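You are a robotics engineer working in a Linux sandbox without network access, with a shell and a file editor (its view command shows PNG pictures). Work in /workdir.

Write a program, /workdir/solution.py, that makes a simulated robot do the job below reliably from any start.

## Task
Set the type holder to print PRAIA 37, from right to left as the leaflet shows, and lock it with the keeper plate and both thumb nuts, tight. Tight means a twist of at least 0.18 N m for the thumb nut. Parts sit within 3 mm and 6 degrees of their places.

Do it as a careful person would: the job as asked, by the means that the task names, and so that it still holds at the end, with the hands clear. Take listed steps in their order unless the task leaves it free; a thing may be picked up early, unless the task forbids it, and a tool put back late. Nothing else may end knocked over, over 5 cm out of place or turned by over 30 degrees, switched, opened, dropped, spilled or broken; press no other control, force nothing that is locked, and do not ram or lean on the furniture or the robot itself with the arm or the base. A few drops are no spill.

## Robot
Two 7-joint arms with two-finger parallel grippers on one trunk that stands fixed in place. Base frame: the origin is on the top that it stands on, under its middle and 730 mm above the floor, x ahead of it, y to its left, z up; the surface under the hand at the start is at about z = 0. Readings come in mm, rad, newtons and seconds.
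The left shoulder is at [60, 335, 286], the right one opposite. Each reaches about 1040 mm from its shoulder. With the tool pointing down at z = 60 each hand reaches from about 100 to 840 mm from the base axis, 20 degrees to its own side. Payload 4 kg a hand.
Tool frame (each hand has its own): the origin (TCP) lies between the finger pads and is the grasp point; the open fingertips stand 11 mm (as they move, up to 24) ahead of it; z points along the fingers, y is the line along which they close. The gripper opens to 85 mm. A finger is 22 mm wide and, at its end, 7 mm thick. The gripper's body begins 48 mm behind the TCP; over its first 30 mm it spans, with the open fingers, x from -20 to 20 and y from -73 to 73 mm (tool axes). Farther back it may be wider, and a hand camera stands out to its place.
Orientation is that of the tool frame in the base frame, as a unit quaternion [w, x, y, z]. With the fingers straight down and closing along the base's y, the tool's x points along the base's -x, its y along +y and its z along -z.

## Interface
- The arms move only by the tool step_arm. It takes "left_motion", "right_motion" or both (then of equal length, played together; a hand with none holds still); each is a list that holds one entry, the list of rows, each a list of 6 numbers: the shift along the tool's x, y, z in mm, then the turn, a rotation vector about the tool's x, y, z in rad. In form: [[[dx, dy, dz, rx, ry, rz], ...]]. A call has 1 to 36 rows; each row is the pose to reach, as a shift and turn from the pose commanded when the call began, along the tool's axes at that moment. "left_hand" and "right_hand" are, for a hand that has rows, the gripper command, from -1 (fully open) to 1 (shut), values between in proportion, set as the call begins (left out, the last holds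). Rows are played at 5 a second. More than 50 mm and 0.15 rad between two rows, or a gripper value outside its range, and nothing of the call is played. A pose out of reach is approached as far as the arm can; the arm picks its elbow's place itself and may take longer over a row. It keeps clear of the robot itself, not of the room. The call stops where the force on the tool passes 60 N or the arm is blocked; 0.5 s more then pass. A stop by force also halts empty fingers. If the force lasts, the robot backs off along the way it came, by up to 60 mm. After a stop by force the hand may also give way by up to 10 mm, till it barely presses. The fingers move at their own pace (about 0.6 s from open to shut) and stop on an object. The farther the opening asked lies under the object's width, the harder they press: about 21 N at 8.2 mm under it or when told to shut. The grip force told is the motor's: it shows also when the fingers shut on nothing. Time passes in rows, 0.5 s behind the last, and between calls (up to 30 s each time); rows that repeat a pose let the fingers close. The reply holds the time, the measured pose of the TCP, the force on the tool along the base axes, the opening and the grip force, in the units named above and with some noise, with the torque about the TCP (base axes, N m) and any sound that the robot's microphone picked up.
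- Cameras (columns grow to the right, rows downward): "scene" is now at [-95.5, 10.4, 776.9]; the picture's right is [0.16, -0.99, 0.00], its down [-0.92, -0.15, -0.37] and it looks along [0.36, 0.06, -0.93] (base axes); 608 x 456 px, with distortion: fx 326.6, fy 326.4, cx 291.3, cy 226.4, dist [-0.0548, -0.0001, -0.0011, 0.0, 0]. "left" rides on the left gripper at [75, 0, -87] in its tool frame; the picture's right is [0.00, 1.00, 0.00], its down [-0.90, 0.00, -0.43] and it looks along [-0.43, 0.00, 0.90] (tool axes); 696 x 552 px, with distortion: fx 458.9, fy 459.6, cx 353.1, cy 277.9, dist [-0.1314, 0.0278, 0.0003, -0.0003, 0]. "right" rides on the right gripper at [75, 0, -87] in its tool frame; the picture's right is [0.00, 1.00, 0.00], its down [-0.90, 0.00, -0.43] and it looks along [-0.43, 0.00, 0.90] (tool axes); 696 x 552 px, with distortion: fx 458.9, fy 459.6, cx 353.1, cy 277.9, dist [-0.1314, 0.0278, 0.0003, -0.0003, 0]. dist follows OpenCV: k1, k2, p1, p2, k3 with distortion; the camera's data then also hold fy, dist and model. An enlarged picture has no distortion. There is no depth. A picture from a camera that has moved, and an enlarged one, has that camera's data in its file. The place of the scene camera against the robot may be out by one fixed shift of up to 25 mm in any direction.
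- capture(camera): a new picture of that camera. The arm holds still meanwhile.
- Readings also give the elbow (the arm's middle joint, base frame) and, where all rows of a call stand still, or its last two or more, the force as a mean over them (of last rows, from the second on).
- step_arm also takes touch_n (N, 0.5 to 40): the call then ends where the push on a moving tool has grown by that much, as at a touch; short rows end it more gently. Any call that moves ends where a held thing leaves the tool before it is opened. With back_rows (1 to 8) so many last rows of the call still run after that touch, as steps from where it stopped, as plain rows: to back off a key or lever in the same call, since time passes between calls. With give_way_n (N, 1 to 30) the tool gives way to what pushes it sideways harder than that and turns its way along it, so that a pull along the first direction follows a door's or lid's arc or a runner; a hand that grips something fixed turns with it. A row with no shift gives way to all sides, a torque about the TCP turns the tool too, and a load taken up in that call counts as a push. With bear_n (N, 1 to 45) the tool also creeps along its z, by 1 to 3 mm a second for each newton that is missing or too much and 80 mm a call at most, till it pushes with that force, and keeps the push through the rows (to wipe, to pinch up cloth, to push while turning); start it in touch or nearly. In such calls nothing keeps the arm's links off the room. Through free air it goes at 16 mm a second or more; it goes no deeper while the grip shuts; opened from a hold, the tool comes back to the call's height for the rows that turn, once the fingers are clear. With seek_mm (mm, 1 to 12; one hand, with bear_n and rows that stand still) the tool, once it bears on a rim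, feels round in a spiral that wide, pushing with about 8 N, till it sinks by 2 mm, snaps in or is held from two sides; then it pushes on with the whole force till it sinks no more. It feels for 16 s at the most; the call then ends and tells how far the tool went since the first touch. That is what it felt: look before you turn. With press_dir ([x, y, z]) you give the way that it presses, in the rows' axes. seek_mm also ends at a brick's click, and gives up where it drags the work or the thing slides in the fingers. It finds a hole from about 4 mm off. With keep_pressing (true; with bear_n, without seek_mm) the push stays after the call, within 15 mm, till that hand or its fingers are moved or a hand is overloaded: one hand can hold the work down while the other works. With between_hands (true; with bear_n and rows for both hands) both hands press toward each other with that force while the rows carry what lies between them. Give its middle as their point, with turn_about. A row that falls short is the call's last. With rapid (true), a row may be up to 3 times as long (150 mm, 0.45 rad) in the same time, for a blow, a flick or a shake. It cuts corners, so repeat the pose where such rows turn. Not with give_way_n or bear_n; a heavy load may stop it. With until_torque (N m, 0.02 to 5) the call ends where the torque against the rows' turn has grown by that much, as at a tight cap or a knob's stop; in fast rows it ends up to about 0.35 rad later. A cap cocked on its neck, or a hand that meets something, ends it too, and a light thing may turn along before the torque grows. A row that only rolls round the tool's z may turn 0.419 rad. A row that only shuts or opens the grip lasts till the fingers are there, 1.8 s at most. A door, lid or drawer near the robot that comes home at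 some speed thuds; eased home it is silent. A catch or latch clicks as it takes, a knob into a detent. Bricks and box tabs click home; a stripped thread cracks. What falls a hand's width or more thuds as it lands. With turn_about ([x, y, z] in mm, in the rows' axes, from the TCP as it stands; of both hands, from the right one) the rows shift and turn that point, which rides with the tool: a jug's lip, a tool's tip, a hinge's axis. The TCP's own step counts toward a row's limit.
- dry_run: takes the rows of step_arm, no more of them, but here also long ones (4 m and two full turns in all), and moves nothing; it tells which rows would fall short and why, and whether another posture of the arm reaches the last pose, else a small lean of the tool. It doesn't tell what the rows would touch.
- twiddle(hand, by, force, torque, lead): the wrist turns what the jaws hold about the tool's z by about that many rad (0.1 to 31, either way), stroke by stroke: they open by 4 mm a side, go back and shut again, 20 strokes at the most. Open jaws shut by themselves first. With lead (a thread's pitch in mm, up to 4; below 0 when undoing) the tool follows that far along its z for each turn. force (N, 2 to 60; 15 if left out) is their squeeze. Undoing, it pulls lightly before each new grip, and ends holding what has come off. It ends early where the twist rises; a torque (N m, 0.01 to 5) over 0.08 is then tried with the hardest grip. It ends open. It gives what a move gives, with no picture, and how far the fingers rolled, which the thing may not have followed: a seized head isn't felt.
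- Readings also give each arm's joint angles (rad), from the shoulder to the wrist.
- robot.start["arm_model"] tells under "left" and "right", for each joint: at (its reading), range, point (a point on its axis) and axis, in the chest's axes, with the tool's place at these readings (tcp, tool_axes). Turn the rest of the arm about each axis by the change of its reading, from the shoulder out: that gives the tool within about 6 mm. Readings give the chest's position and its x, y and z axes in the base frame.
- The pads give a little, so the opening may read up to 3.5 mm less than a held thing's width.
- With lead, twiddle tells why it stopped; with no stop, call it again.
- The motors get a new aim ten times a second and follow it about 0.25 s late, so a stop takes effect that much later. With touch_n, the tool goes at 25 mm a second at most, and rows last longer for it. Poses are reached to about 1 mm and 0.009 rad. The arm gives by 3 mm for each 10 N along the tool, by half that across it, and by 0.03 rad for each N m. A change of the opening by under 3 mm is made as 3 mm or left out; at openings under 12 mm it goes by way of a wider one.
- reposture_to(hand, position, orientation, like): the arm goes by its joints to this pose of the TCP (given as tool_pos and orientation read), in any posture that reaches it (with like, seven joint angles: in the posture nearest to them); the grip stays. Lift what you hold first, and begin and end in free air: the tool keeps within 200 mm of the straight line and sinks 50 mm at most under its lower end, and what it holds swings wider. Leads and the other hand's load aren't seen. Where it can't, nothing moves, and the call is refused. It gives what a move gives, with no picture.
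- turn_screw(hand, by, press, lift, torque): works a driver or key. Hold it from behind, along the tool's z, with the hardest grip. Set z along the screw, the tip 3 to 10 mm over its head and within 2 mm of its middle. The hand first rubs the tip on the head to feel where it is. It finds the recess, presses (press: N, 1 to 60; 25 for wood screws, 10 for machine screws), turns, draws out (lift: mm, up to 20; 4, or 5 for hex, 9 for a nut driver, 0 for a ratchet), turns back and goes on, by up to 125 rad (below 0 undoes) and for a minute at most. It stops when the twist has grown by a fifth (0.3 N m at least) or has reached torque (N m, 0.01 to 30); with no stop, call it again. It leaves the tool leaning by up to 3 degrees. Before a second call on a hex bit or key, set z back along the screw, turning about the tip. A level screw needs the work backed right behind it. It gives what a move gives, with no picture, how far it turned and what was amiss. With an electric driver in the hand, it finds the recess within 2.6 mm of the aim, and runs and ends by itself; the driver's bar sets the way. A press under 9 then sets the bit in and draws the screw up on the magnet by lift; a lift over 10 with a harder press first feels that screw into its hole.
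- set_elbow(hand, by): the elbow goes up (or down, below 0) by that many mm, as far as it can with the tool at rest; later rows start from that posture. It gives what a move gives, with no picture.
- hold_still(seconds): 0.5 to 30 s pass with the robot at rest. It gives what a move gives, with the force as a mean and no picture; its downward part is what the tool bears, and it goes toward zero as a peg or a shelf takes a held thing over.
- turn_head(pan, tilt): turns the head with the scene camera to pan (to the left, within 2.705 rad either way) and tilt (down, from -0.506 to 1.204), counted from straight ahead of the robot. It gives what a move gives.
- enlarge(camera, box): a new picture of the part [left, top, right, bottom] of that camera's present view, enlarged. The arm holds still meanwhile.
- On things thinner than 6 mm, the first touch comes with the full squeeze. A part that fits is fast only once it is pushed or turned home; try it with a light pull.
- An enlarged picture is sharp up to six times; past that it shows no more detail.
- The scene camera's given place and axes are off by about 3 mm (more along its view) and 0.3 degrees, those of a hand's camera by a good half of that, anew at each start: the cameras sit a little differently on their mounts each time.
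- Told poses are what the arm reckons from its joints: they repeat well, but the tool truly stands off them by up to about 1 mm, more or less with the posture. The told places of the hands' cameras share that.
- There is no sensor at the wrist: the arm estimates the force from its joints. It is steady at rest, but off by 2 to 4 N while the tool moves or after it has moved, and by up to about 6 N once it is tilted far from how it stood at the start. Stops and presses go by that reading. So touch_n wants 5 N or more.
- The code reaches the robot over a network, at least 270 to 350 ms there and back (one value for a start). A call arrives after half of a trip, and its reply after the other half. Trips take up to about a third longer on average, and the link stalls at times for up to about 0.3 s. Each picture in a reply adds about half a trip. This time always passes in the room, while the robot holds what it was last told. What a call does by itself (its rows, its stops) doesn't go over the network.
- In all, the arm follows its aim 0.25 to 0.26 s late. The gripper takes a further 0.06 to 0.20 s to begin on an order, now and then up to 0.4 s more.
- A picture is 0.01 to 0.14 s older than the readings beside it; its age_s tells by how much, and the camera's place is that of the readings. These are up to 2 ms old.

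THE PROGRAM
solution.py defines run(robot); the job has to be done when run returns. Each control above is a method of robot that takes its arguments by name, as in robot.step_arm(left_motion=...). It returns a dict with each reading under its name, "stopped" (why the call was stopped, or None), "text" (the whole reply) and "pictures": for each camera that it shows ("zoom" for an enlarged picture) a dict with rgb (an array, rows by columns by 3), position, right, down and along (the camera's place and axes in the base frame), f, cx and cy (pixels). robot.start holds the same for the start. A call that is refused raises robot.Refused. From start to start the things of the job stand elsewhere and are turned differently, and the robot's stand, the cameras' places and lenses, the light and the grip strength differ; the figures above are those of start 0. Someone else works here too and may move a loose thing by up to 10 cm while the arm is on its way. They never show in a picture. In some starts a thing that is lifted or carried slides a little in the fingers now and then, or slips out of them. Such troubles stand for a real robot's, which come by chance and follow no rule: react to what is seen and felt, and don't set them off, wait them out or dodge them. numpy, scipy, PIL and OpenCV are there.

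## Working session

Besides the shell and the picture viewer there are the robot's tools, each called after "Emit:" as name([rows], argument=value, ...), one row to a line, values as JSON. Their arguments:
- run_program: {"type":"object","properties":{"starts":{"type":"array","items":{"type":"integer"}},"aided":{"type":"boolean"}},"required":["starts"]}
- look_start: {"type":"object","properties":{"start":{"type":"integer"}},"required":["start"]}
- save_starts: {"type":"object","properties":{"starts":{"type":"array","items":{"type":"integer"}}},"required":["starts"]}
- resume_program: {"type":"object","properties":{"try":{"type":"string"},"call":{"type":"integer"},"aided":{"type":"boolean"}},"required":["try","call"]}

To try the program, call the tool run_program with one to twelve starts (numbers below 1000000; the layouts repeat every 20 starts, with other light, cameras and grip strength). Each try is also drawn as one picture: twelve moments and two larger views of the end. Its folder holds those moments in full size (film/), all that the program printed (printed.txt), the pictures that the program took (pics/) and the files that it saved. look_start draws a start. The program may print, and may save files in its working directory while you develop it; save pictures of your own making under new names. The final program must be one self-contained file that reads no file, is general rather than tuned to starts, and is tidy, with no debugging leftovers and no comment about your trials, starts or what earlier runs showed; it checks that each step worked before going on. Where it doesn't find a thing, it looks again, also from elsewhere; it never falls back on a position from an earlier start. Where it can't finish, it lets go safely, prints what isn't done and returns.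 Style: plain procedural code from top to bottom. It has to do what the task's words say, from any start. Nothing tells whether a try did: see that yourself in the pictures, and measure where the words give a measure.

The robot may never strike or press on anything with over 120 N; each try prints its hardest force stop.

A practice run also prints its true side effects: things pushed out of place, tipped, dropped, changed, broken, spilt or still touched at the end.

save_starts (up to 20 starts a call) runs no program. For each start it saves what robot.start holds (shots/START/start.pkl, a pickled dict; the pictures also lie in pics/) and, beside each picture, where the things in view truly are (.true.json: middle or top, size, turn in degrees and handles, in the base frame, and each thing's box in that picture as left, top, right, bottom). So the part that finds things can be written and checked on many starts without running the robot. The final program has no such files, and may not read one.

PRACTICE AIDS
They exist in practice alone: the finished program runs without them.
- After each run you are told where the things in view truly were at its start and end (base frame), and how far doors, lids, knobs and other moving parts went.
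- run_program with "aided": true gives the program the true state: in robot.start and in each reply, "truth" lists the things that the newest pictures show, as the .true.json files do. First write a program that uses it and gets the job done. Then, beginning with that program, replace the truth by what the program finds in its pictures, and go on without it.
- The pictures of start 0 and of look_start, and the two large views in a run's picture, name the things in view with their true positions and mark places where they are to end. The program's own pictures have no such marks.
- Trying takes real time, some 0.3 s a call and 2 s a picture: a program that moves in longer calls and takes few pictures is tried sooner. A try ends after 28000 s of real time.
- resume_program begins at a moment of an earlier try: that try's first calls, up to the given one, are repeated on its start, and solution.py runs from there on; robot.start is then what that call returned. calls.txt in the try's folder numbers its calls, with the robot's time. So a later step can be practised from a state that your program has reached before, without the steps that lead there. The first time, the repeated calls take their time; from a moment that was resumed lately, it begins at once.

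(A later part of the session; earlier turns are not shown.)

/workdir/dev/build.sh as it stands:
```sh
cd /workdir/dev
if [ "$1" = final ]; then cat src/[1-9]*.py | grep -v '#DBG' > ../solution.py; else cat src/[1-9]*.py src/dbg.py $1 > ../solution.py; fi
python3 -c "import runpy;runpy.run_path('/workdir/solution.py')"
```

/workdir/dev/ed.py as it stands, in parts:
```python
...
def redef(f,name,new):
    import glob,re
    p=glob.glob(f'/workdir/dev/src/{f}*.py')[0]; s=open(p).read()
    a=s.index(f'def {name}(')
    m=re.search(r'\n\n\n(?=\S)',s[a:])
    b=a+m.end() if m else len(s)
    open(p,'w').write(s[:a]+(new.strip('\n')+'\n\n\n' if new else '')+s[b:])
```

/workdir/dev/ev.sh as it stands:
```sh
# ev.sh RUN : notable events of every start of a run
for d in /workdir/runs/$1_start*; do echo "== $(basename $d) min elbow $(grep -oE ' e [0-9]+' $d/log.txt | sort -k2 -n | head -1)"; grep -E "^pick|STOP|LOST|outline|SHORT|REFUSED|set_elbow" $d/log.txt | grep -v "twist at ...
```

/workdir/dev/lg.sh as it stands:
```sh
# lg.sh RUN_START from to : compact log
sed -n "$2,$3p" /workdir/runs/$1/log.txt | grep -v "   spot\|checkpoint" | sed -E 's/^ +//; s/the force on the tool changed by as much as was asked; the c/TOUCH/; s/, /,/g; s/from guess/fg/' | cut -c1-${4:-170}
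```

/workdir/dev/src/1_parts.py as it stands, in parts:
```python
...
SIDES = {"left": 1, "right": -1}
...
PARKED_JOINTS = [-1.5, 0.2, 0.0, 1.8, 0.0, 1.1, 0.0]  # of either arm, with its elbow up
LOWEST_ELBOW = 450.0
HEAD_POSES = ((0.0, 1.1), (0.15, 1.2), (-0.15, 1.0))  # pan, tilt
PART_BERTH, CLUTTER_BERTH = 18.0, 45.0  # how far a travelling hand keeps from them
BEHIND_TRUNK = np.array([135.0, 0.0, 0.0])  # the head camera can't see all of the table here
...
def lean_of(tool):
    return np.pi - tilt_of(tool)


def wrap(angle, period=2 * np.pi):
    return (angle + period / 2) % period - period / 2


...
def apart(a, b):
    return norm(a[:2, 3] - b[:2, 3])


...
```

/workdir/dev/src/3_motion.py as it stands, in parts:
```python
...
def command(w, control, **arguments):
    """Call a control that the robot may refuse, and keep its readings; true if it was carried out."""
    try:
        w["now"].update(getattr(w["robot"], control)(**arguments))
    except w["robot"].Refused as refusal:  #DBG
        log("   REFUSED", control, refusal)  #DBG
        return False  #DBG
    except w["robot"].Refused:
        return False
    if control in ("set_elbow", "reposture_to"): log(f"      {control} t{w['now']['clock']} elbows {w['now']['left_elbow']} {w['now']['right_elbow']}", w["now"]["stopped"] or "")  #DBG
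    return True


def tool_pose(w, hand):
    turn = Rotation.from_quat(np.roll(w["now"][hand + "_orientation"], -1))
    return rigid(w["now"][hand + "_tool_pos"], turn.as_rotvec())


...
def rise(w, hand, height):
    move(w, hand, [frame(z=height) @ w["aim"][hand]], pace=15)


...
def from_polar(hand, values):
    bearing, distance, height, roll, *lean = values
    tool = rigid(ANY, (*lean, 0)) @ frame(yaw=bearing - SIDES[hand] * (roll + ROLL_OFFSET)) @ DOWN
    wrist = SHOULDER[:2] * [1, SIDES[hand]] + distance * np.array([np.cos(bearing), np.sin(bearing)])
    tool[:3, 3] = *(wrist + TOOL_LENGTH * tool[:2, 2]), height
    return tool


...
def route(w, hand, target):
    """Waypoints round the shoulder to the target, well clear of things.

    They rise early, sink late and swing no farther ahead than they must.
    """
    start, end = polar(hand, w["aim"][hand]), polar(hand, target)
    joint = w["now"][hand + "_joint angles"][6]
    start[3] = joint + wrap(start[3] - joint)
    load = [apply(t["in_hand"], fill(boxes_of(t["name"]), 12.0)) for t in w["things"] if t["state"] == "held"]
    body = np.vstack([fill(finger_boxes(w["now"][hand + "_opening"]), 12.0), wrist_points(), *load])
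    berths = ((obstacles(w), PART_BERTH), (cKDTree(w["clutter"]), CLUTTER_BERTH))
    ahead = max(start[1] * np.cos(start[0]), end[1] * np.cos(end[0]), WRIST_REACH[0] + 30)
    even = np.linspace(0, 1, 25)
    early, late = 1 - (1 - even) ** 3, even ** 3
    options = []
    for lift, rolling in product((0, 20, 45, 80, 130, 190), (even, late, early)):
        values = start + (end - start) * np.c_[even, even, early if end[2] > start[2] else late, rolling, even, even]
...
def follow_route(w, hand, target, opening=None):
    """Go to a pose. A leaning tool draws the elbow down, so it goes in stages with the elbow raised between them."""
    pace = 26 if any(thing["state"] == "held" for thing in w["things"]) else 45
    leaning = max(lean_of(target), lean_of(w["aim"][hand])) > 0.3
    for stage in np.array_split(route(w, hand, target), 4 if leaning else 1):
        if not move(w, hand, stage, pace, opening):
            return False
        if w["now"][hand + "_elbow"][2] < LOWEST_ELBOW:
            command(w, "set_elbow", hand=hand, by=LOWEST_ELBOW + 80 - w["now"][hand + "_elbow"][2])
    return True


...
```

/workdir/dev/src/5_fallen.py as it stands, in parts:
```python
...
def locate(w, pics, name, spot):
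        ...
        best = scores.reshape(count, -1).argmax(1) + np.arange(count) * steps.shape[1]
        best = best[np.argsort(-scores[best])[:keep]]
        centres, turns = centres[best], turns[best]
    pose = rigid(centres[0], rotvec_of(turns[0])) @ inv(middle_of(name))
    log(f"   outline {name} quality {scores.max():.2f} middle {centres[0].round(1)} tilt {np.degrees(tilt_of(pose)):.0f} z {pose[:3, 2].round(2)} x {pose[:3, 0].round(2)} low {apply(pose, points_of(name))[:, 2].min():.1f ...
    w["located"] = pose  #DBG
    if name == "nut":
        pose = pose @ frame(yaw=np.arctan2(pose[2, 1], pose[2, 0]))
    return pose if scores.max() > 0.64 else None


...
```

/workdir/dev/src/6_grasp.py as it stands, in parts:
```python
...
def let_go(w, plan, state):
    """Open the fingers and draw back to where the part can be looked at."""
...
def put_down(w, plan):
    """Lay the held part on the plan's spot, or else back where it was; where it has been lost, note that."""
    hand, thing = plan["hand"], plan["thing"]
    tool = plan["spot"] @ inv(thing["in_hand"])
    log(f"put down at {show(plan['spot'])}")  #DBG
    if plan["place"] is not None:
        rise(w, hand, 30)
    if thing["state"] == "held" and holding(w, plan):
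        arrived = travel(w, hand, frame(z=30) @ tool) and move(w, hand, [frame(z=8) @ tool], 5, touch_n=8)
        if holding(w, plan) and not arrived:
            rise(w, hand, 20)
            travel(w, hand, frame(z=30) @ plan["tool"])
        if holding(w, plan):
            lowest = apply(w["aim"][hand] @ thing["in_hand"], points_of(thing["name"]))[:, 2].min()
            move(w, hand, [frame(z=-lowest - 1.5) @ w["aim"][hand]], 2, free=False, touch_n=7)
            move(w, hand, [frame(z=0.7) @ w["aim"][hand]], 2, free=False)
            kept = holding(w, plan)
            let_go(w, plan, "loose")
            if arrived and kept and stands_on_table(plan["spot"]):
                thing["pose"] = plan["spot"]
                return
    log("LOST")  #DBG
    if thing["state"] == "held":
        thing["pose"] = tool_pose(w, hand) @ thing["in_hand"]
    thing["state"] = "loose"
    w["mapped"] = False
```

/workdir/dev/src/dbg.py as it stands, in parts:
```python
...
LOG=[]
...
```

```bash
cd /workdir; python3 - <<'E'
import sys; sys.path.insert(0,'/workdir/dev'); from ed import *
redef('3_','park','''def reposture(w, hand, target):
    """Go to a pose by the joints, in the posture nearest to the parked one; true if the arm found a way."""
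    orientation = np.roll(Rotation.from_matrix(target[:3, :3]).as_quat(), 1)
    found = command(w, "reposture_to", hand=hand, position=target[:3, 3].tolist(),
                    orientation=orientation.tolist(), like=PARKED_JOINTS)
    w["aim"][hand] = tool_pose(w, hand)
    return found


def park(w, hand):
    """Swing an arm out to its side, elbow up, clear of the other arm and of the head camera's view.

    A wrist that is bent the wrong way comes over by way of a nearly straight one.
    """
    if hand not in w["working"]:
        return
    side = SIDES[hand]
    target = from_polar(hand, (side * 1.5, 370, 260, 0, 0, 0))
    if not follow_route(w, hand, target):
        rise(w, hand, 60)
        follow_route(w, hand, target)
    if w["aim"][hand][2, 3] > 220 and apart(w["aim"][hand], target) < 300:
        if w["now"][hand + "_joint angles"][5] < 0:
            reposture(w, hand, from_polar(hand, (side * 1.5, 320, 297, 0, side * 0.67, 0)))
        reposture(w, hand, target)
    w["working"].discard(hand)
''')
redef('3_','reposture','''def reposture(w, hand, target):
    """Go to a pose by the joints, in the posture nearest to the parked one."""
    orientation = np.roll(Rotation.from_matrix(target[:3, :3]).as_quat(), 1).tolist()
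    command(w, "reposture_to", hand=hand, position=target[:3, 3].tolist(), orientation=orientation, like=PARKED_JOINTS)
    w["aim"][hand] = tool_pose(w, hand)
''')
sub('3_','''    joint = w["now"][hand + "_joint angles"][6]
    start[3] = joint + wrap(start[3] - joint)
''','''    bend, roll = w["now"][hand + "_joint angles"][5:]
    if bend > 0 and lean_of(w["aim"][hand]) < LEANING:
        start[3] = roll + wrap(start[3] - roll)
''')
sub('3_','lean_of(w["aim"][hand])) > 0.3','lean_of(w["aim"][hand])) > LEANING')
sub('1_','''LOWEST_ELBOW = 450.0
''','''LOWEST_ELBOW = 450.0
LEANING = 0.3  # a tool that leans by more than this changes the arm's posture
''')
sub('6_','''            let_go(w, plan, "loose")
''','''            let_go(w, plan, "loose")
            if max(lean_of(tool), lean_of(plan["tool"])) > LEANING:
                park(w, hand)
''')
sub('5_','''    return pose if scores.max() > 0.64 else None''','''    return pose if scores.max() > (0.55 if name == "nut" else 0.64) else None''')
E
cat > dev/x5.py <<'E'

def run(robot):
    w = {"robot": robot, "now": dict(robot.start), "things": [], "clutter": np.empty((0,3)), "working": set(SIDES)}
    w["aim"] = {hand: tool_pose(w, hand) for hand in SIDES}
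    print(w["now"]["left_joint angles"])
    park(w,"left")
    print(w["now"]["left_joint angles"],w["now"]["left_tool_pos"]); print("\n".join(l[:150] for l in LOG))
E
bash dev/build.sh x5.py; grep " 625.5 s" runs/027_start209/calls.txt
```

```text
347 625.5 s step_arm
```

Emit:
resume_program(try="027_start209", call=347, aided=true)

```text
start 209: the program ran to its end; ended at 639 s after 3 calls; force stops 0; side effects: none; picture: runs/028_start209/film.png
truly, at the start (base frame, mm): type holder middle [427.0, 110.0, 23.0], turned -93.0 degrees; letter p slug middle [466.0, 268.0, 12.0], turned 71.0 degrees; letter r slug middle [284.0, -76.0, 12.0], turned -108.0 degrees; letter a slug middle [177.0, 233.0, 12.0], turned -141.0 degrees; letter i slug middle [267.0, -18.0, 12.0], turned -44.0 degrees; letter a slug middle [301.0, 252.0, 12.0], turned 48.0 degrees; figure three slug middle [225.0, 401.0, 12.0], turned -128.0 degrees; figure seven slug middle [408.0, -84.0, 12.0], turned -161.0 degrees; keeper plate middle [225.0, 76.0, 4.0], turned -15.0 degrees; thumb nut middle [410.0, -35.0, 8.0], turned 176.0 degrees; thumb nut middle [455.0, -135.0, 8.0], turned 116.0 degrees; heel tip middle [360.0, -317.0, 135.0], turned -90.0 degrees; heel lift middle [360.0, -317.0, 126.0], turned -90.0 degrees; heel leaflet middle [629.0, -148.0, 133.0], turned -90.0 degrees; heel trim middle [360.0, -317.0, 118.0], turned -90.0 degrees; cracked heel block middle [360.0, -318.0, 101.0], turned -90.0 degrees
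truly, at the end (base frame, mm): type holder middle [427.0, 110.0, 23.0], turned -93.0 degrees; letter p slug middle [380.0, 59.0, 26.0], turned -93.0 degrees; letter r slug middle [380.0, 75.0, 26.0], turned -93.0 degrees; letter a slug middle [381.0, 92.0, 26.0], turned -93.0 degrees; letter i slug middle [382.0, 107.0, 26.0], turned -93.0 degrees; letter a slug middle [383.0, 123.0, 26.0], turned -93.0 degrees; figure three slug middle [384.0, 150.0, 26.0], turned -93.0 degrees; figure seven slug middle [385.0, 165.0, 26.0], turned -93.0 degrees; keeper plate middle [382.0, 112.0, 26.0], turned 87.0 degrees; thumb nut middle [410.0, -35.0, 8.0], turned 176.0 degrees; thumb nut middle [236.0, -37.0, 13.0], turned 161.0 degrees; scrap tray middle [320.0, -645.0, 15.0], turned -90.0 degrees; lasted sandal middle [360.0, -408.0, 74.0], turned -90.0 degrees
[-0.492, 0.483, 1.468, 1.819, 2.642, -1.307, -2.053]
[-1.583, 0.199, -0.101, 1.794, 0.028, 1.147, 0.469] [86.3, 698.5, 260.1]
      > t626.5 l n1 [] at [87.2, 698.9, 260.3] err [1.0, -0.2, 0.3] F [-0.1, -0.1, 0.4] o 35.9 g 0.2 j7 -2.072 e 657  
      reposture_to t635.3 elbows [54.0, 382.0, 702.9] [52.9, -414.0, 698.1] 
      reposture_to t638.7 elbows [53.9, 412.8, 697.9] [52.9, -414.0, 698.1]
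```

```bash
cd /workdir; bash dev/build.sh
```

```text
(no output)
```

Emit:
run_program(starts=[210,211,212,213,214,215,216,217,218,219])

```text
start 210: the program ran to its end; ended at 841 s after 277 calls; force stops 0; side effects: none; picture: runs/029_start210/film.png
truly, at the start (base frame, mm): type holder middle [429.0, 60.0, 23.0], turned -93.0 degrees; letter p slug middle [466.0, 228.0, 12.0], turned -36.0 degrees; letter r slug middle [425.0, -250.0, 12.0], turned -77.0 degrees; letter a slug middle [313.0, 140.0, 12.0], turned 21.0 degrees; letter i slug middle [271.0, -169.0, 12.0], turned 65.0 degrees; letter a slug middle [306.0, -28.0, 12.0], turned -139.0 degrees; figure three slug middle [309.0, 286.0, 12.0], turned -78.0 degrees; figure seven slug middle [313.0, -79.0, 12.0], turned -148.0 degrees; keeper plate middle [211.0, 80.0, 4.0], turned -113.0 degrees; thumb nut middle [391.0, -89.0, 8.0], turned 165.0 degrees; thumb nut middle [454.0, -131.0, 8.0], turned -7.0 degrees; heel tip middle [360.0, -368.0, 135.0], turned -90.0 degrees; heel lift middle [360.0, -368.0, 126.0], turned -90.0 degrees; heel trim middle [360.0, -368.0, 118.0], turned -90.0 degrees; cracked heel block middle [360.0, -368.0, 101.0], turned -90.0 degrees; heel leaflet middle [629.0, -198.0, 133.0], turned -90.0 degrees
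truly, at the end (base frame, mm): type holder middle [429.0, 60.0, 23.0], turned -94.0 degrees; letter p slug middle [381.0, 10.0, 26.0], turned -94.0 degrees; letter r slug middle [382.0, 26.0, 26.0], turned -94.0 degrees; letter a slug middle [383.0, 43.0, 26.0], turned -94.0 degrees; letter i slug middle [384.0, 58.0, 26.0], turned 86.0 degrees; letter a slug middle [385.0, 74.0, 26.0], turned -94.0 degrees; figure three slug middle [386.0, 100.0, 26.0], turned -94.0 degrees; figure seven slug middle [387.0, 115.0, 26.0], turned -94.0 degrees; keeper plate middle [384.0, 62.0, 26.0], turned -94.0 degrees; thumb nut middle [389.0, 147.0, 38.0], turned -173.0 degrees; thumb nut middle [378.0, -21.0, 38.0], turned 2.0 degrees; scrap tray middle [320.0, -695.0, 15.0], turned -90.0 degrees; lasted sandal middle [360.0, -458.0, 74.0], turned -90.0 degrees; heeling cradle middle [360.0, -455.0, 48.0], turned -90.0 degrees; heel tip middle [360.0, -368.0, 135.0], turned -90.0 degrees; heel lift middle [360.0, -368.0, 126.0], turned -90.0 degrees
set 10 picks 10 lost 0 touch 2

start 211: the program ran to its end; ended at 896 s after 324 calls; force stops 0; side effects: none; picture: runs/029_start211/film.png
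truly, at the start (base frame, mm): type holder middle [371.0, 11.0, 23.0], turned -91.0 degrees; letter p slug middle [215.0, 167.0, 12.0], turned 149.0 degrees; letter r slug middle [365.0, -271.0, 12.0], turned 36.0 degrees; letter a slug middle [209.0, -142.0, 12.0], turned -58.0 degrees; letter i slug middle [132.0, 41.0, 12.0], turned -161.0 degrees; letter a slug middle [323.0, 269.0, 12.0], turned -56.0 degrees; figure three slug middle [88.0, 136.0, 12.0], turned -109.0 degrees; figure seven slug middle [139.0, -16.0, 12.0], turned 81.0 degrees; keeper plate middle [229.0, 16.0, 4.0], turned -94.0 degrees; thumb nut middle [356.0, -135.0, 8.0], turned 25.0 degrees; thumb nut middle [425.0, -138.0, 8.0], turned -145.0 degrees; heel leaflet middle [579.0, -248.0, 133.0], turned -90.0 degrees; foil die leaflet middle [573.0, 195.0, 133.0], turned -90.0 degrees; heel tip middle [310.0, -417.0, 135.0], turned -90.0 degrees; heel lift middle [310.0, -418.0, 126.0], turned -90.0 degrees; heel trim middle [310.0, -418.0, 118.0], turned -90.0 degrees
truly, at the end (base frame, mm): type holder middle [371.0, 11.0, 23.0], turned -91.0 degrees; letter p slug middle [324.0, -41.0, 26.0], turned -91.0 degrees; letter r slug middle [325.0, -25.0, 26.0], turned -91.0 degrees; letter a slug middle [325.0, -8.0, 26.0], turned -91.0 degrees; letter i slug middle [326.0, 7.0, 26.0], turned 89.0 degrees; letter a slug middle [326.0, 23.0, 26.0], turned -91.0 degrees; figure three slug middle [326.0, 49.0, 26.0], turned -91.0 degrees; figure seven slug middle [326.0, 65.0, 26.0], turned -91.0 degrees; keeper plate middle [325.0, 13.0, 26.0], turned -91.0 degrees; thumb nut middle [327.0, 96.0, 38.0], turned 42.0 degrees; thumb nut middle [324.0, -72.0, 38.0], turned -130.0 degrees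; scrap tray middle [270.0, -745.0, 15.0], turned -90.0 degrees; lasted sandal middle [310.0, -508.0, 74.0], turned -90.0 degrees; heeling cradle middle [310.0, -505.0, 48.0], turned -90.0 degrees; heel tip middle [310.0, -417.0, 135.0], turned -90.0 degrees; heel lift middle [310.0, -418.0, 126.0], turned -90.0 degrees
set 10 picks 12 lost 0 touch 1

start 212: the program ran to its end; ended at 1033 s after 358 calls; force stops 0; side effects: none; picture: runs/029_start212/film.png
truly, at the start (base frame, mm): type holder middle [412.0, 13.0, 23.0], turned -97.0 degrees; letter p slug middle [143.0, 88.0, 12.0], turned 135.0 degrees; letter r slug middle [184.0, -92.0, 12.0], turned -86.0 degrees; letter a slug middle [245.0, 175.0, 12.0], turned -15.0 degrees; letter i slug middle [277.0, -164.0, 12.0], turned 102.0 degrees; letter a slug middle [307.0, 244.0, 12.0], turned 94.0 degrees; figure three slug middle [421.0, 214.0, 12.0], turned 1.0 degrees; figure seven slug middle [488.0, -280.0, 12.0], turned -65.0 degrees; keeper plate middle [260.0, -21.0, 4.0], turned -103.0 degrees; thumb nut middle [435.0, -213.0, 8.0], turned 172.0 degrees; thumb nut middle [294.0, -255.0, 8.0], turned -53.0 degrees; heel tip middle [360.0, -418.0, 135.0], turned -90.0 degrees; heel lift middle [360.0, -418.0, 126.0], turned -90.0 degrees; heel trim middle [360.0, -418.0, 118.0], turned -90.0 degrees; cracked heel block middle [360.0, -418.0, 101.0], turned -90.0 degrees; heel leaflet middle [629.0, -248.0, 133.0], turned -90.0 degrees
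truly, at the end (base frame, mm): type holder middle [411.0, 13.0, 23.0], turned -96.0 degrees; letter p slug middle [360.0, -35.0, 26.0], turned -96.0 degrees; letter r slug middle [362.0, -20.0, 26.0], turned -96.0 degrees; letter a slug middle [367.0, 28.0, 26.0], turned -96.0 degrees; letter i slug middle [365.0, 13.0, 26.0], turned 84.0 degrees; letter a slug middle [364.0, -2.0, 26.0], turned -96.0 degrees; figure three slug middle [370.0, 55.0, 26.0], turned -96.0 degrees; figure seven slug middle [371.0, 71.0, 26.0], turned -96.0 degrees; keeper plate middle [366.0, 18.0, 26.0], turned -96.0 degrees; thumb nut middle [357.0, -66.0, 38.0], turned -178.0 degrees; thumb nut middle [375.0, 101.0, 38.0], turned -37.0 degrees; scrap tray middle [320.0, -745.0, 15.0], turned -90.0 degrees; lasted sandal middle [360.0, -508.0, 74.0], turned -90.0 degrees; heeling cradle middle [360.0, -505.0, 48.0], turned -90.0 degrees; heel tip middle [360.0, -418.0, 135.0], turned -90.0 degrees; heel lift middle [360.0, -418.0, 126.0], turned -90.0 degrees
set 10 picks 13 lost 1 touch 2

start 213: the program ran to its end; ended at 892 s after 294 calls; force stops 0; side effects: none; picture: runs/029_start213/film.png
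truly, at the start (base frame, mm): type holder middle [410.0, -30.0, 23.0], turned -97.0 degrees; letter p slug middle [223.0, 130.0, 12.0], turned -147.0 degrees; letter r slug middle [323.0, -285.0, 12.0], turned 40.0 degrees; letter a slug middle [192.0, -26.0, 12.0], turned 39.0 degrees; letter i slug middle [228.0, -204.0, 12.0], turned 150.0 degrees; letter a slug middle [230.0, 211.0, 12.0], turned 46.0 degrees; figure three slug middle [308.0, 151.0, 12.0], turned -29.0 degrees; figure seven slug middle [243.0, -276.0, 12.0], turned 168.0 degrees; keeper plate middle [263.0, -60.0, 4.0], turned -91.0 degrees; thumb nut middle [413.0, -196.0, 8.0], turned 131.0 degrees; thumb nut middle [282.0, -202.0, 8.0], turned 160.0 degrees; heel tip middle [360.0, -468.0, 135.0], turned -90.0 degrees; heel lift middle [360.0, -468.0, 126.0], turned -90.0 degrees; heel trim middle [360.0, -468.0, 118.0], turned -90.0 degrees; figure four slug middle [400.0, 115.0, 12.0], turned -90.0 degrees; foil die leaflet middle [624.0, 170.0, 133.0], turned -92.0 degrees
truly, at the end (base frame, mm): type holder middle [410.0, -30.0, 23.0], turned -96.0 degrees; letter p slug middle [359.0, -78.0, 26.0], turned -96.0 degrees; letter r slug middle [361.0, -62.0, 26.0], turned -96.0 degrees; letter a slug middle [362.0, -45.0, 26.0], turned -96.0 degrees; letter i slug middle [364.0, -30.0, 26.0], turned 84.0 degrees; letter a slug middle [366.0, -14.0, 26.0], turned -97.0 degrees; figure three slug middle [369.0, 12.0, 26.0], turned -96.0 degrees; figure seven slug middle [371.0, 27.0, 26.0], turned -96.0 degrees; keeper plate middle [365.0, -25.0, 26.0], turned -96.0 degrees; thumb nut middle [355.0, -108.0, 38.0], turned 108.0 degrees; thumb nut middle [374.0, 59.0, 38.0], turned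 179.0 degrees; scrap tray middle [320.0, -795.0, 15.0], turned -90.0 degrees; lasted sandal middle [360.0, -558.0, 74.0], turned -90.0 degrees; heel tip middle [360.0, -468.0, 135.0], turned -90.0 degrees; heel lift middle [360.0, -468.0, 126.0], turned -90.0 degrees; heel trim middle [360.0, -468.0, 118.0], turned -90.0 degrees
set 10 picks 11 lost 0 touch 3

start 214: the program ran to its end; ended at 1273 s after 526 calls; force stops 0; side effects: none; picture: runs/029_start214/film.png
truly, at the start (base frame, mm): type holder middle [402.0, 123.0, 23.0], turned -82.0 degrees; letter p slug middle [224.0, 155.0, 12.0], turned 10.0 degrees; letter r slug middle [240.0, -113.0, 12.0], turned 148.0 degrees; letter a slug middle [455.0, 346.0, 12.0], turned 143.0 degrees; letter i slug middle [401.0, -183.0, 12.0], turned -10.0 degrees; letter a slug middle [335.0, 293.0, 12.0], turned 119.0 degrees; figure three slug middle [248.0, 94.0, 12.0], turned 109.0 degrees; figure seven slug middle [202.0, -15.0, 12.0], turned 77.0 degrees; keeper plate middle [150.0, 144.0, 4.0], turned 105.0 degrees; thumb nut middle [341.0, -37.0, 8.0], turned 178.0 degrees; thumb nut middle [430.0, -36.0, 8.0], turned 6.0 degrees; heel tip middle [360.0, -318.0, 135.0], turned -90.0 degrees; heel leaflet middle [629.0, -148.0, 133.0], turned -90.0 degrees; heel lift middle [360.0, -318.0, 126.0], turned -90.0 degrees; heel trim middle [360.0, -318.0, 118.0], turned -90.0 degrees; cracked heel block middle [360.0, -318.0, 101.0], turned -90.0 degrees
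truly, at the end (base frame, mm): type holder middle [402.0, 123.0, 23.0], turned -82.0 degrees; letter p slug middle [364.0, 64.0, 26.0], turned -82.0 degrees; letter r slug middle [362.0, 80.0, 26.0], turned -82.0 degrees; letter a slug middle [360.0, 97.0, 26.0], turned -82.0 degrees; letter i slug middle [358.0, 112.0, 26.0], turned -82.0 degrees; letter a slug middle [356.0, 129.0, 26.0], turned -82.0 degrees; figure three slug middle [352.0, 154.0, 26.0], turned -82.0 degrees; figure seven slug middle [350.0, 169.0, 26.0], turned -82.0 degrees; keeper plate middle [357.0, 118.0, 26.0], turned 98.0 degrees; thumb nut middle [345.0, 200.0, 38.0], turned -169.0 degrees; thumb nut middle [368.0, 34.0, 38.0], turned -18.0 degrees; scrap tray middle [320.0, -645.0, 15.0], turned -90.0 degrees; lasted sandal middle [360.0, -408.0, 74.0], turned -90.0 degrees
set 10 picks 21 lost 2 touch 14

start 215: the program ran to its end; ended at 1148 s after 427 calls; force stops 0; side effects: none; picture: runs/029_start215/film.png
truly, at the start (base frame, mm): type holder middle [376.0, 23.0, 23.0], turned -92.0 degrees; letter p slug middle [99.0, 16.0, 12.0], turned 107.0 degrees; letter r slug middle [112.0, -182.0, 12.0], turned -81.0 degrees; letter a slug middle [113.0, 69.0, 12.0], turned 151.0 degrees; letter i slug middle [197.0, -275.0, 12.0], turned 70.0 degrees; letter a slug middle [292.0, 248.0, 12.0], turned 34.0 degrees; figure three slug middle [223.0, 165.0, 12.0], turned -61.0 degrees; figure seven slug middle [216.0, -147.0, 12.0], turned 53.0 degrees; keeper plate middle [212.0, 24.0, 4.0], turned -108.0 degrees; thumb nut middle [267.0, -135.0, 8.0], turned -60.0 degrees; thumb nut middle [297.0, -241.0, 8.0], turned 141.0 degrees; heel tip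 middle [310.0, -417.0, 135.0], turned -90.0 degrees; heel lift middle [310.0, -418.0, 126.0], turned -90.0 degrees; heel trim middle [310.0, -418.0, 118.0], turned -90.0 degrees; cracked heel block middle [310.0, -418.0, 101.0], turned -90.0 degrees; heel leaflet middle [579.0, -248.0, 133.0], turned -90.0 degrees
truly, at the end (base frame, mm): type holder middle [376.0, 23.0, 23.0], turned -92.0 degrees; letter p slug middle [328.0, -28.0, 26.0], turned -92.0 degrees; letter r slug middle [329.0, -12.0, 26.0], turned -92.0 degrees; letter a slug middle [330.0, 5.0, 26.0], turned -92.0 degrees; letter i slug middle [331.0, 20.0, 26.0], turned 88.0 degrees; letter a slug middle [331.0, 37.0, 26.0], turned -92.0 degrees; figure three slug middle [332.0, 62.0, 26.0], turned -92.0 degrees; figure seven slug middle [333.0, 78.0, 26.0], turned -92.0 degrees; keeper plate middle [330.0, 24.0, 26.0], turned -93.0 degrees; thumb nut middle [327.0, -59.0, 38.0], turned -102.0 degrees; thumb nut middle [334.0, 109.0, 38.0], turned 142.0 degrees; scrap tray middle [270.0, -745.0, 15.0], turned -90.0 degrees; lasted sandal middle [310.0, -508.0, 74.0], turned -90.0 degrees; heeling cradle middle [310.0, -505.0, 48.0], turned -90.0 degrees; heel tip middle [310.0, -417.0, 135.0], turned -90.0 degrees; heel lift middle [310.0, -418.0, 126.0], turned -90.0 degrees
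set 10 picks 17 lost 0 touch 12

start 216: the program ran to its end; ended at 1178 s after 441 calls; force stops 0; side effects: none; picture: runs/029_start216/film.png
truly, at the start (base frame, mm): type holder middle [424.0, 25.0, 23.0], turned -86.0 degrees; letter p slug middle [217.0, 207.0, 12.0], turned -2.0 degrees; letter r slug middle [233.0, -246.0, 12.0], turned 110.0 degrees; letter a slug middle [383.0, 216.0, 12.0], turned -107.0 degrees; letter i slug middle [325.0, -158.0, 12.0], turned 126.0 degrees; letter a slug middle [306.0, -113.0, 12.0], turned -11.0 degrees; figure three slug middle [268.0, 234.0, 12.0], turned 125.0 degrees; figure seven slug middle [204.0, -35.0, 12.0], turned 48.0 degrees; keeper plate middle [265.0, 20.0, 4.0], turned -85.0 degrees; thumb nut middle [456.0, -129.0, 8.0], turned 22.0 degrees; thumb nut middle [453.0, -250.0, 8.0], turned 15.0 degrees; heel leaflet middle [629.0, -248.0, 133.0], turned -90.0 degrees; heel tip middle [360.0, -417.0, 135.0], turned -90.0 degrees; heel lift middle [360.0, -417.0, 126.0], turned -90.0 degrees; heel trim middle [360.0, -417.0, 118.0], turned -90.0 degrees; cracked heel block middle [360.0, -418.0, 101.0], turned -90.0 degrees
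truly, at the end (base frame, mm): type holder middle [424.0, 25.0, 23.0], turned -86.0 degrees; letter p slug middle [382.0, -31.0, 26.0], turned -86.0 degrees; letter r slug middle [381.0, -15.0, 26.0], turned -86.0 degrees; letter a slug middle [380.0, 2.0, 26.0], turned -86.0 degrees; letter i slug middle [379.0, 17.0, 26.0], turned 94.0 degrees; letter a slug middle [378.0, 33.0, 26.0], turned -86.0 degrees; figure three slug middle [376.0, 59.0, 26.0], turned -86.0 degrees; figure seven slug middle [375.0, 75.0, 26.0], turned -86.0 degrees; keeper plate middle [379.0, 22.0, 26.0], turned -86.0 degrees; thumb nut middle [384.0, -62.0, 38.0], turned 8.0 degrees; thumb nut middle [373.0, 106.0, 38.0], turned 43.0 degrees; scrap tray middle [320.0, -745.0, 15.0], turned -90.0 degrees; lasted sandal middle [360.0, -508.0, 74.0], turned -90.0 degrees; heeling cradle middle [360.0, -505.0, 48.0], turned -90.0 degrees; heel tip middle [360.0, -417.0, 135.0], turned -90.0 degrees; heel lift middle [360.0, -417.0, 126.0], turned -90.0 degrees
set 10 picks 17 lost 3 touch 4

start 217: the program ran to its end; ended at 874 s after 302 calls; force stops 0; side effects: none; picture: runs/029_start217/film.png
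truly, at the start (base frame, mm): type holder middle [425.0, 123.0, 23.0], turned -87.0 degrees; letter p slug middle [338.0, 362.0, 12.0], turned 20.0 degrees; letter r slug middle [130.0, 89.0, 12.0], turned 82.0 degrees; letter a slug middle [205.0, 245.0, 12.0], turned -146.0 degrees; letter i slug middle [448.0, -36.0, 12.0], turned -130.0 degrees; letter a slug middle [278.0, 243.0, 12.0], turned 158.0 degrees; figure three slug middle [189.0, 129.0, 12.0], turned -139.0 degrees; figure seven slug middle [198.0, 85.0, 12.0], turned -83.0 degrees; keeper plate middle [294.0, 112.0, 4.0], turned -87.0 degrees; thumb nut middle [363.0, -38.0, 8.0], turned -150.0 degrees; thumb nut middle [436.0, -117.0, 8.0], turned 100.0 degrees; foil die leaflet middle [634.0, 316.0, 133.0], turned -90.0 degrees; figure four slug middle [400.0, 265.0, 12.0], turned -90.0 degrees; letter l slug middle [340.0, -95.0, 12.0], turned -90.0 degrees; heel tip middle [360.0, -317.0, 135.0], turned -90.0 degrees; heel lift middle [360.0, -317.0, 126.0], turned -90.0 degrees
truly, at the end (base frame, mm): type holder middle [425.0, 122.0, 23.0], turned -88.0 degrees; letter p slug middle [382.0, 67.0, 26.0], turned -88.0 degrees; letter r slug middle [382.0, 83.0, 26.0], turned -88.0 degrees; letter a slug middle [380.0, 100.0, 26.0], turned -88.0 degrees; letter i slug middle [380.0, 115.0, 26.0], turned -88.0 degrees; letter a slug middle [379.0, 130.0, 26.0], turned -88.0 degrees; figure three slug middle [378.0, 158.0, 26.0], turned -88.0 degrees; figure seven slug middle [378.0, 173.0, 26.0], turned -88.0 degrees; keeper plate middle [379.0, 120.0, 26.0], turned -88.0 degrees; thumb nut middle [376.0, 204.0, 38.0], turned -130.0 degrees; thumb nut middle [383.0, 37.0, 38.0], turned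 111.0 degrees; scrap tray middle [320.0, -645.0, 15.0], turned -90.0 degrees; lasted sandal middle [360.0, -408.0, 74.0], turned -90.0 degrees
set 10 picks 11 lost 0 touch 2

start 218: the program ran to its end; ended at 886 s after 316 calls; force stops 0; side effects: none; picture: runs/029_start218/film.png
truly, at the start (base frame, mm): type holder middle [426.0, 68.0, 23.0], turned -91.0 degrees; letter p slug middle [141.0, 181.0, 12.0], turned 170.0 degrees; letter r slug middle [208.0, -68.0, 12.0], turned 34.0 degrees; letter a slug middle [206.0, 152.0, 12.0], turned 29.0 degrees; letter i slug middle [306.0, -99.0, 12.0], turned -142.0 degrees; letter a slug middle [205.0, 35.0, 12.0], turned 38.0 degrees; figure three slug middle [198.0, 314.0, 12.0], turned -82.0 degrees; figure seven slug middle [412.0, -190.0, 12.0], turned 135.0 degrees; keeper plate middle [295.0, 66.0, 4.0], turned -86.0 degrees; thumb nut middle [467.0, -77.0, 8.0], turned -23.0 degrees; thumb nut middle [463.0, -126.0, 8.0], turned 91.0 degrees; foil die leaflet middle [622.0, 239.0, 133.0], turned -89.0 degrees; heel leaflet middle [629.0, -198.0, 133.0], turned -90.0 degrees; letter l slug middle [340.0, -145.0, 12.0], turned -90.0 degrees; figure four slug middle [400.0, 215.0, 12.0], turned -90.0 degrees; heel tip middle [360.0, -367.0, 135.0], turned -90.0 degrees
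truly, at the end (base frame, mm): type holder middle [426.0, 68.0, 23.0], turned -91.0 degrees; letter p slug middle [380.0, 15.0, 26.0], turned -91.0 degrees; letter r slug middle [380.0, 31.0, 26.0], turned -91.0 degrees; letter a slug middle [381.0, 80.0, 26.0], turned -91.0 degrees; letter i slug middle [381.0, 63.0, 26.0], turned 89.0 degrees; letter a slug middle [380.0, 48.0, 26.0], turned -91.0 degrees; figure three slug middle [381.0, 106.0, 26.0], turned -91.0 degrees; figure seven slug middle [382.0, 121.0, 26.0], turned -91.0 degrees; keeper plate middle [381.0, 68.0, 26.0], turned -91.0 degrees; thumb nut middle [382.0, 153.0, 38.0], turned 5.0 degrees; thumb nut middle [379.0, -15.0, 38.0], turned 111.0 degrees; scrap tray middle [320.0, -695.0, 15.0], turned -90.0 degrees; lasted sandal middle [360.0, -458.0, 74.0], turned -90.0 degrees; heeling cradle middle [360.0, -455.0, 48.0], turned -90.0 degrees; heel tip middle [360.0, -367.0, 135.0], turned -90.0 degrees; heel lift middle [360.0, -367.0, 126.0], turned -90.0 degrees
set 10 picks 11 lost 0 touch 2

start 219: the program ran to its end; ended at 979 s after 360 calls; force stops 0; side effects: none; picture: runs/029_start219/film.png
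truly, at the start (base frame, mm): type holder middle [417.0, 127.0, 23.0], turned -85.0 degrees; letter p slug middle [384.0, 380.0, 12.0], turned -90.0 degrees; letter r slug middle [407.0, -75.0, 12.0], turned 122.0 degrees; letter a slug middle [195.0, 67.0, 12.0], turned -147.0 degrees; letter i slug middle [308.0, -168.0, 12.0], turned -165.0 degrees; letter a slug middle [273.0, 277.0, 12.0], turned 149.0 degrees; figure three slug middle [166.0, 22.0, 12.0], turned -64.0 degrees; figure seven slug middle [287.0, -98.0, 12.0], turned -18.0 degrees; keeper plate middle [279.0, 111.0, 4.0], turned -97.0 degrees; thumb nut middle [399.0, -23.0, 8.0], turned -4.0 degrees; thumb nut middle [388.0, -143.0, 8.0], turned -30.0 degrees; heel tip middle [360.0, -318.0, 135.0], turned -90.0 degrees; heel lift middle [360.0, -318.0, 126.0], turned -90.0 degrees; heel trim middle [360.0, -318.0, 118.0], turned -90.0 degrees; cracked heel block middle [360.0, -318.0, 101.0], turned -90.0 degrees; heel leaflet middle [629.0, -148.0, 133.0], turned -90.0 degrees
truly, at the end (base frame, mm): type holder middle [417.0, 127.0, 23.0], turned -86.0 degrees; letter p slug middle [376.0, 70.0, 26.0], turned -86.0 degrees; letter r slug middle [374.0, 86.0, 26.0], turned -87.0 degrees; letter a slug middle [373.0, 104.0, 26.0], turned -86.0 degrees; letter i slug middle [372.0, 119.0, 26.0], turned -86.0 degrees; letter a slug middle [371.0, 134.0, 26.0], turned -86.0 degrees; figure three slug middle [369.0, 161.0, 26.0], turned -86.0 degrees; figure seven slug middle [368.0, 176.0, 26.0], turned -85.0 degrees; keeper plate middle [372.0, 123.0, 26.0], turned -86.0 degrees; thumb nut middle [378.0, 40.0, 38.0], turned 8.0 degrees; thumb nut middle [365.0, 207.0, 38.0], turned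 -29.0 degrees; scrap tray middle [320.0, -645.0, 15.0], turned -90.0 degrees; lasted sandal middle [360.0, -408.0, 74.0], turned -90.0 degrees
set 10 picks 15 lost 2 touch 3
```

```bash
cd /workdir; bash dev/ev.sh 029 130 | grep -v "^pick .* flaw 0.[23].* direct False"
```

```text
== 029_start210 min elbow  e 436
== 029_start211 min elbow  e 461
== 029_start212 min elbow  e 463
pick P left cost 0.63 width 20.0 flaw 0.40 direct False 
LOST
outline nut quality 0.75 middle [374.8 101.9  38.9] tilt 2 z [ 0.01 -0.03  1.  ] x [-0.5  -0.86 -0.02] low 30.5
== 029_start213 min elbow  e 404
set_elbow t340.3 elbows [218.0,7.9,504.8] [30.2,-417.0,697.0] 
== 029_start214 min elbow  e 390
t241.4 l n6 [] at [419.8,329.4,61.7] err [-0.2,-0.6,0.2] o 0.0 e 648 STOP LEFT
LOST
outline A quality 0.82 middle [412.4 356.6   9.1] tilt 89 z [-0.62  0.78  0.01] x [ 0.01 -0.01  1.  ] low -0.1
pick A left cost 2.81 width 20.0 flaw 0.58 direct False 
set_elbow t293.0 elbows [144.0,664.0,527.9] [54.9,-415.1,698.0] 
t355.9 l n28 [] at [441.1,249.9,82.5] err [80.0,160.4,-8.8] o 0.0 e 650 STOP LEFT
LOST
== 029_start215 min elbow  e 451
outline P quality 0.73 middle [99.3 17.1 13.4] tilt 1 z [-0.02  0.    1.  ] x [ 0.29 -0.96  0.01] low 0.3
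pick I left cost 1.54 width 20.0 flaw 0.51 direct False 
pick 7 right cost 0.59 width 20.0 flaw 0.40 direct False 
== 029_start216 min elbow  e 341
t232.6 r n14 [] at [375.6,56.9,91.6] err [-0.5,1.0,-0.3] o 0.0 e 553 STOP LEFT
LOST
outline A quality 0.72 middle [375.3  84.4  31.2] tilt 89 z [-0.61  0.8   0.02] x [-0.    0.03 -1.  ] low 21.7
pick A left cost 2.06 width 26.0 flaw 1.70 direct False 
LOST
outline A quality 0.83 middle [442.7 279.6   9.8] tilt 91 z [-0.61  0.8  -0.02] x [ 0.01 -0.02 -1.  ] low 0.5
pick A left cost 3.05 width 20.0 flaw 0.58 direct False 
set_elbow t367.6 elbows [259.9,611.0,527.9] [29.0,-417.1,696.0] 
set_elbow t386.6 elbows [409.0,105.0,355.9] [29.0,-417.1,696.0] 
t435.8 r n11 [] at [384.0,200.9,111.6] err [7.7,145.8,19.9] o 0.0 e 498 STOP LEFT
LOST
pick 3 left cost 0.74 width 20.0 flaw 0.40 direct False 
t865.9 r n1 [15,0.08,12.11] at [384.1,-61.9,71.5] err [0.0,0.0,0.0] o 0.0 e 635 STOP the grip shut on nothing 
== 029_start217 min elbow  e 464
== 029_start218 min elbow  e 430
== 029_start219 min elbow  e 493
t414.7 l n5 [] at [320.4,91.3,86.9] err [-3.7,1.5,-0.7] o 6.5 e 608 STOP LEFT
LOST
pick plate left cost 2.09 width 10.45 flaw 1.55 direct False 
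t475.1 l n5 [] at [308.6,88.4,86.2] err [-15.0,-0.8,-1.4] o 0.0 e 639 STOP LEFT
LOST
```

```bash
cd /workdir; f(){ bash dev/lg.sh $1 $2 $3 200 | sed -E 's/ j7 [-0-9.]+ e [0-9]+//; s/ err \[0.0,0.0,0.0\]//'; }; n=$(grep -n "^LOST" runs/029_start212/log.txt | cut -d: -f1); f 029_start212 $((n-14)) $n; tail -n 9 runs/029_start212/log.txt | cut -c1-190; echo; n=$(grep -n "shut on nothing" runs/029_start216/log.txt | cut -d: -f1); f 029_start216 $((n-5)) $((n+14))
```

```text
> t818.4 l n1 [15,0.08,14.99] at [375.9,102.5,67.5] F [1.6,0.1,-1.7] o 41.0 g 0.1  
nut [0.21 0.60 2.86 | 0.3 -0.1 4.96] share 0.72
> t820.9 l n1 [] at [376.9,101.7,67.3] err [0.2,0.0,-0.3] F [1.8,-0.7,-1.4] o 41.0 g 0.0  
> t894.3 l n1 [15,0.08,13.61] at [376.4,102.4,63.7] F [-0.8,-0.9,-1.4] o 41.0 g 0.0  
nut [0.08 0.51 0.54 | 0.2 -0.1 16.76] share 0.77
> t896.7 l n1 [] at [376.4,101.5,66.0] err [-0.3,-0.2,0.7] F [0.0,0.4,-2.3] o 41.0 g 0.0  
> t938.5 l n1 [np.float64(6.38),0.28,6.39] at [374.8,101.6,63.5] F [1.2,0.1,-0.3] o 41.0 g 0.1  
nut [-0.60 -0.34 2.41 | 0.1 0.1 -15.04] share 0.09
> t941.4 l n4 [] at [375.2,101.8,94.6] err [0.4,0.2,1.1] F [-0.4,-0.6,0.1] o 41.0 g 0.0  
nut [-0.80 0.11 0.27 | 0.1 -0.0 -12.22] share 0.09
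> t944.2 l n2 [0.16] at [375.2,101.8,94.1] err [0.2,0.1,0.0] F [-0.4,-0.4,0.4] o 35.9 g 0.0  
> t946.3 l n6 [0.16] at [373.0,121.5,141.8] err [-0.2,-0.2,-0.2] F [0.9,-1.1,-0.8] o 35.9 g 0.1  
put down at [294.75 -256.08 0.00 | 0.0 0.0 -17.19]
> t948.0 l n4 [] at [372.4,121.4,172.1] err [-0.7,-0.2,0.2] F [0.7,0.6,0.3] o 35.9 g 0.1  
LOST
      reposture_to t992.4 elbows [53.1, 414.2, 698.1] [53.9, -413.9, 698.1] 
      > t998.6 r n26 [0.16] at [373.4, 103.1, 108.7] err [-1.3, 0.9, -1.7] F [1.0, 0.0, -1.4] o 35.5 g 0.0 j7 -0.147 e 563  
      > t1001.6 r n11 [8] at [374.1, 102.0, 65.1] err [-0.6, -0.2, -0.3] F [2.1, 0.0, -0.8] o 35.5 g 0.0 j7 -0.169 e 546  
      > t1019.1 r n1 [np.float64(8.56), 0.28, 2.81] at [374.6, 100.8, 64.9] err [0.0, 0.0, 0.0] F [1.6, 2.8, -0.5] o 41.7 g 0.0 j7 -1.815 e 582 STOP the twist at the wrist rose to the torque
   nut [-0.28 -1.16 -0.40 | -0.0 0.3 -1.37] share 0.96
      > t1021.9 r n2 [0.16] at [374.6, 100.8, 65.0] err [0.0, 0.0, 0.1] F [1.6, 2.9, -0.6] o 35.5 g 0.0 j7 -1.815 e 582  
      > t1024.0 r n6 [0.16] at [361.2, 114.9, 113.9] err [-0.0, -0.4, 0.9] F [0.6, -0.2, -2.6] o 35.5 g 0.0 j7 -1.841 e 601  
      > t1030.1 r n26 [] at [83.3, -698.5, 259.9] err [-2.9, 0.6, -0.1] F [1.0, 0.1, -1.4] o 35.5 g 0.1 j7 0.67 e 696  
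      reposture_to t1032.9 elbows [53.0, 413.1, 697.9] [53.2, -414.0, 698.0] 

> t726.5 r n9 [7] at [383.9,-61.8,71.6] err [0.2,-0.8,2.3] F [0.0,-1.6,-0.7] o 26.5 g 33.6 STOP TOUCH 
part at [84.92 0.09 35.32 | -0.2 0.1 71.65] for [84.00 0.00 33.00 | 0.0 0.0 72.00]
> t791.2 r n1 [15,0.08,14.99] at [384.4,-61.2,70.3] F [-1.9,-0.9,0.0] o 40.7 g 0.1  
nut [0.26 -0.37 3.07 | 0.4 -0.0 4.61] share 0.82
> t793.8 r n2 [] at [384.0,-61.0,68.4] err [-0.1,-0.1,0.1] F [-1.5,-1.4,-0.4] o 40.7 g 0.0  
> t865.9 r n1 [15,0.08,12.11] at [384.1,-61.9,71.5] F [-0.3,0.0,0.1] o 0.0 g 27.4 STOP the grip shut on nothing 
> t867.6 r n2 [0.16] at [384.0,-62.0,71.4] err [-0.1,-0.1,-0.1] F [0.4,0.6,-0.4] o 35.9 g 0.1  
nut [0.10 -0.83 1.06 | 0.1 0.1 14.93] share 0.96
> t870.2 r n3 [] at [384.2,-61.0,65.8] err [0.1,-0.1,-0.5] F [-1.2,-1.2,0.6] o 35.9 g 0.0  
> t916.3 r n1 [np.float64(9.64),0.28,9.63] at [384.3,-61.5,65.6] F [0.5,0.1,-0.8] o 41.6 g 0.0  
nut [0.12 -0.78 -0.57 | 0.1 0.1 1.24] share 0.91
> t918.6 r n1 [] at [384.2,-60.7,64.6] err [0.1,0.2,-0.1] F [0.1,0.8,-0.7] o 41.6 g 0.1  
> t933.8 r n1 [3.0,0.28,0.96] at [383.9,-61.8,64.9] F [0.8,-2.2,-0.4] o 41.6 g 0.0 STOP the twist at the wrist rose to the torque asked for 
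nut [0.13 -0.62 -0.57 | 0.1 0.1 -13.84] share 0.94
> t936.6 r n2 [0.16] at [383.9,-61.8,64.8] err [0.0,0.0,-0.1] F [0.9,-2.2,-0.4] o 35.7 g 0.1  
> t938.6 r n6 [0.16] at [366.3,-52.5,113.0] err [0.5,0.3,0.2] F [1.4,-0.4,-0.3] o 35.7 g 0.1  
pick nut right cost 0.22 width 26.8 flaw 0.00 direct True polar [0.2,400.34,34.53,0.19,0.0,0.0] to [0.95,536.99,64.53,0.19,0.0,0.0]
> t943.1 r n12 [0.16] at [438.2,-265.2,82.2] err [-1.4,-0.5,-0.3] F [-0.5,-0.1,-0.1] o 35.7 g 0.1  
measure nut: nut score 0.93 share 0.86 [453.09 -249.89 0.05 | 0.0 -0.0 -20.53] fg [1.25 -0.45 0.05 | 0.0 -0.0 0.04]
```

```bash
cd /workdir; for s in 214 215; do echo == $s; grep -E "^pick|^put down|changed by as much" runs/029_start$s/log.txt | sed -E 's/ +> //; s/ F \[[^]]*\]//; s/ g [0-9.]+ j7.*//; s/cost.*direct/ /; s/polar.*//; s/^put down.*/put/; s/ at \[[^]]*\]//; s/, /,/g' | tr '\n' '|'; echo; done
```

```text
== 214
pick P right   False |pick P right   False |put|pick P right   True |pick R right   True |pick A left   False |put|pick A left   False |put|pick A left   True |pick A left   True |put|pick A left   True |pick I left   True |pick A left   False |put|t466.6 l n7 [7] err [0.4,-0.1,2.0] o 17.9|pick A left   True |pick 3 left   False |put|t528.5 l n7 [7] err [0.3,-0.5,5.1] o 15.6|pick 3 right   True |pick 7 right   False |put|pick 7 left   True |pick plate right   True |pick nut right   True |t717.1 r n13 [7] err [0.1,0.3,12.3] o 26.9|t721.7 r n9 [7] err [0.1,0.1,12.2] o 26.9|t727.0 r n9 [7] err [-0.2,-0.3,11.8] o 26.9|t733.8 r n9 [7] err [-0.5,-0.3,11.9] o 26.9|put|pick nut right   True |t769.4 r n13 [7] err [0.1,0.4,12.4] o 26.5|t774.0 r n9 [7] err [0.4,0.7,12.4] o 26.5|t779.2 r n9 [7] err [-0.1,0.5,12.4] o 26.5|t785.9 r n9 [7] err [-0.0,-0.5,11.8] o 26.5|put|pick nut left   True |t834.5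 l n13 [7] err [0.1,-0.5,11.5] o 26.5|t839.7 l n9 [7] err [-0.7,-0.2,2.9] o 26.5|pick nut left   True |t1063.2 l n13 [7] err [0.3,-0.2,12.3] o 26.5|t1068.3 l n9 [7] err [-0.2,-0.5,2.8] o 26.5|
== 215
pick P left   False |pick P left   False |put|pick P right   True |pick R left   True |pick A right   True |pick I left   False |put|pick I left   True |pick A right   False |put|pick A left   True |pick 3 right   True |pick 7 right   False |put|pick 7 left   True |pick plate left   True |pick nut left   True |t568.3 l n13 [7] err [0.1,0.3,11.6] o 26.4|t573.6 l n9 [7] err [0.7,1.2,1.7] o 26.4|pick nut left   True |t815.5 l n13 [7] err [0.6,-0.3,12.5] o 26.4|t820.1 l n9 [7] err [1.0,-0.9,12.9] o 26.4|t825.3 l n10 [7] err [0.8,-0.6,12.9] o 26.4|t831.9 l n10 [7] err [-0.4,0.2,11.7] o 26.4|put|pick nut left   True |t871.5 l n13 [7] err [0.2,-0.1,12.1] o 26.4|t876.0 l n9 [7] err [0.7,-0.9,12.0] o 26.4|t881.1 l n9 [7] err [0.4,-1.3,12.3] o 26.4|t887.8 l n9 [7] err [0.6,-1.3,12.3] o 26.4|put|pick nut left   True |t926.8 l n13 [7] err [-0.2,-0.1,12.2] o 26.4|t932.0 l n9 [7] err [-0.3,0.0,2.7] o 26.4|
```

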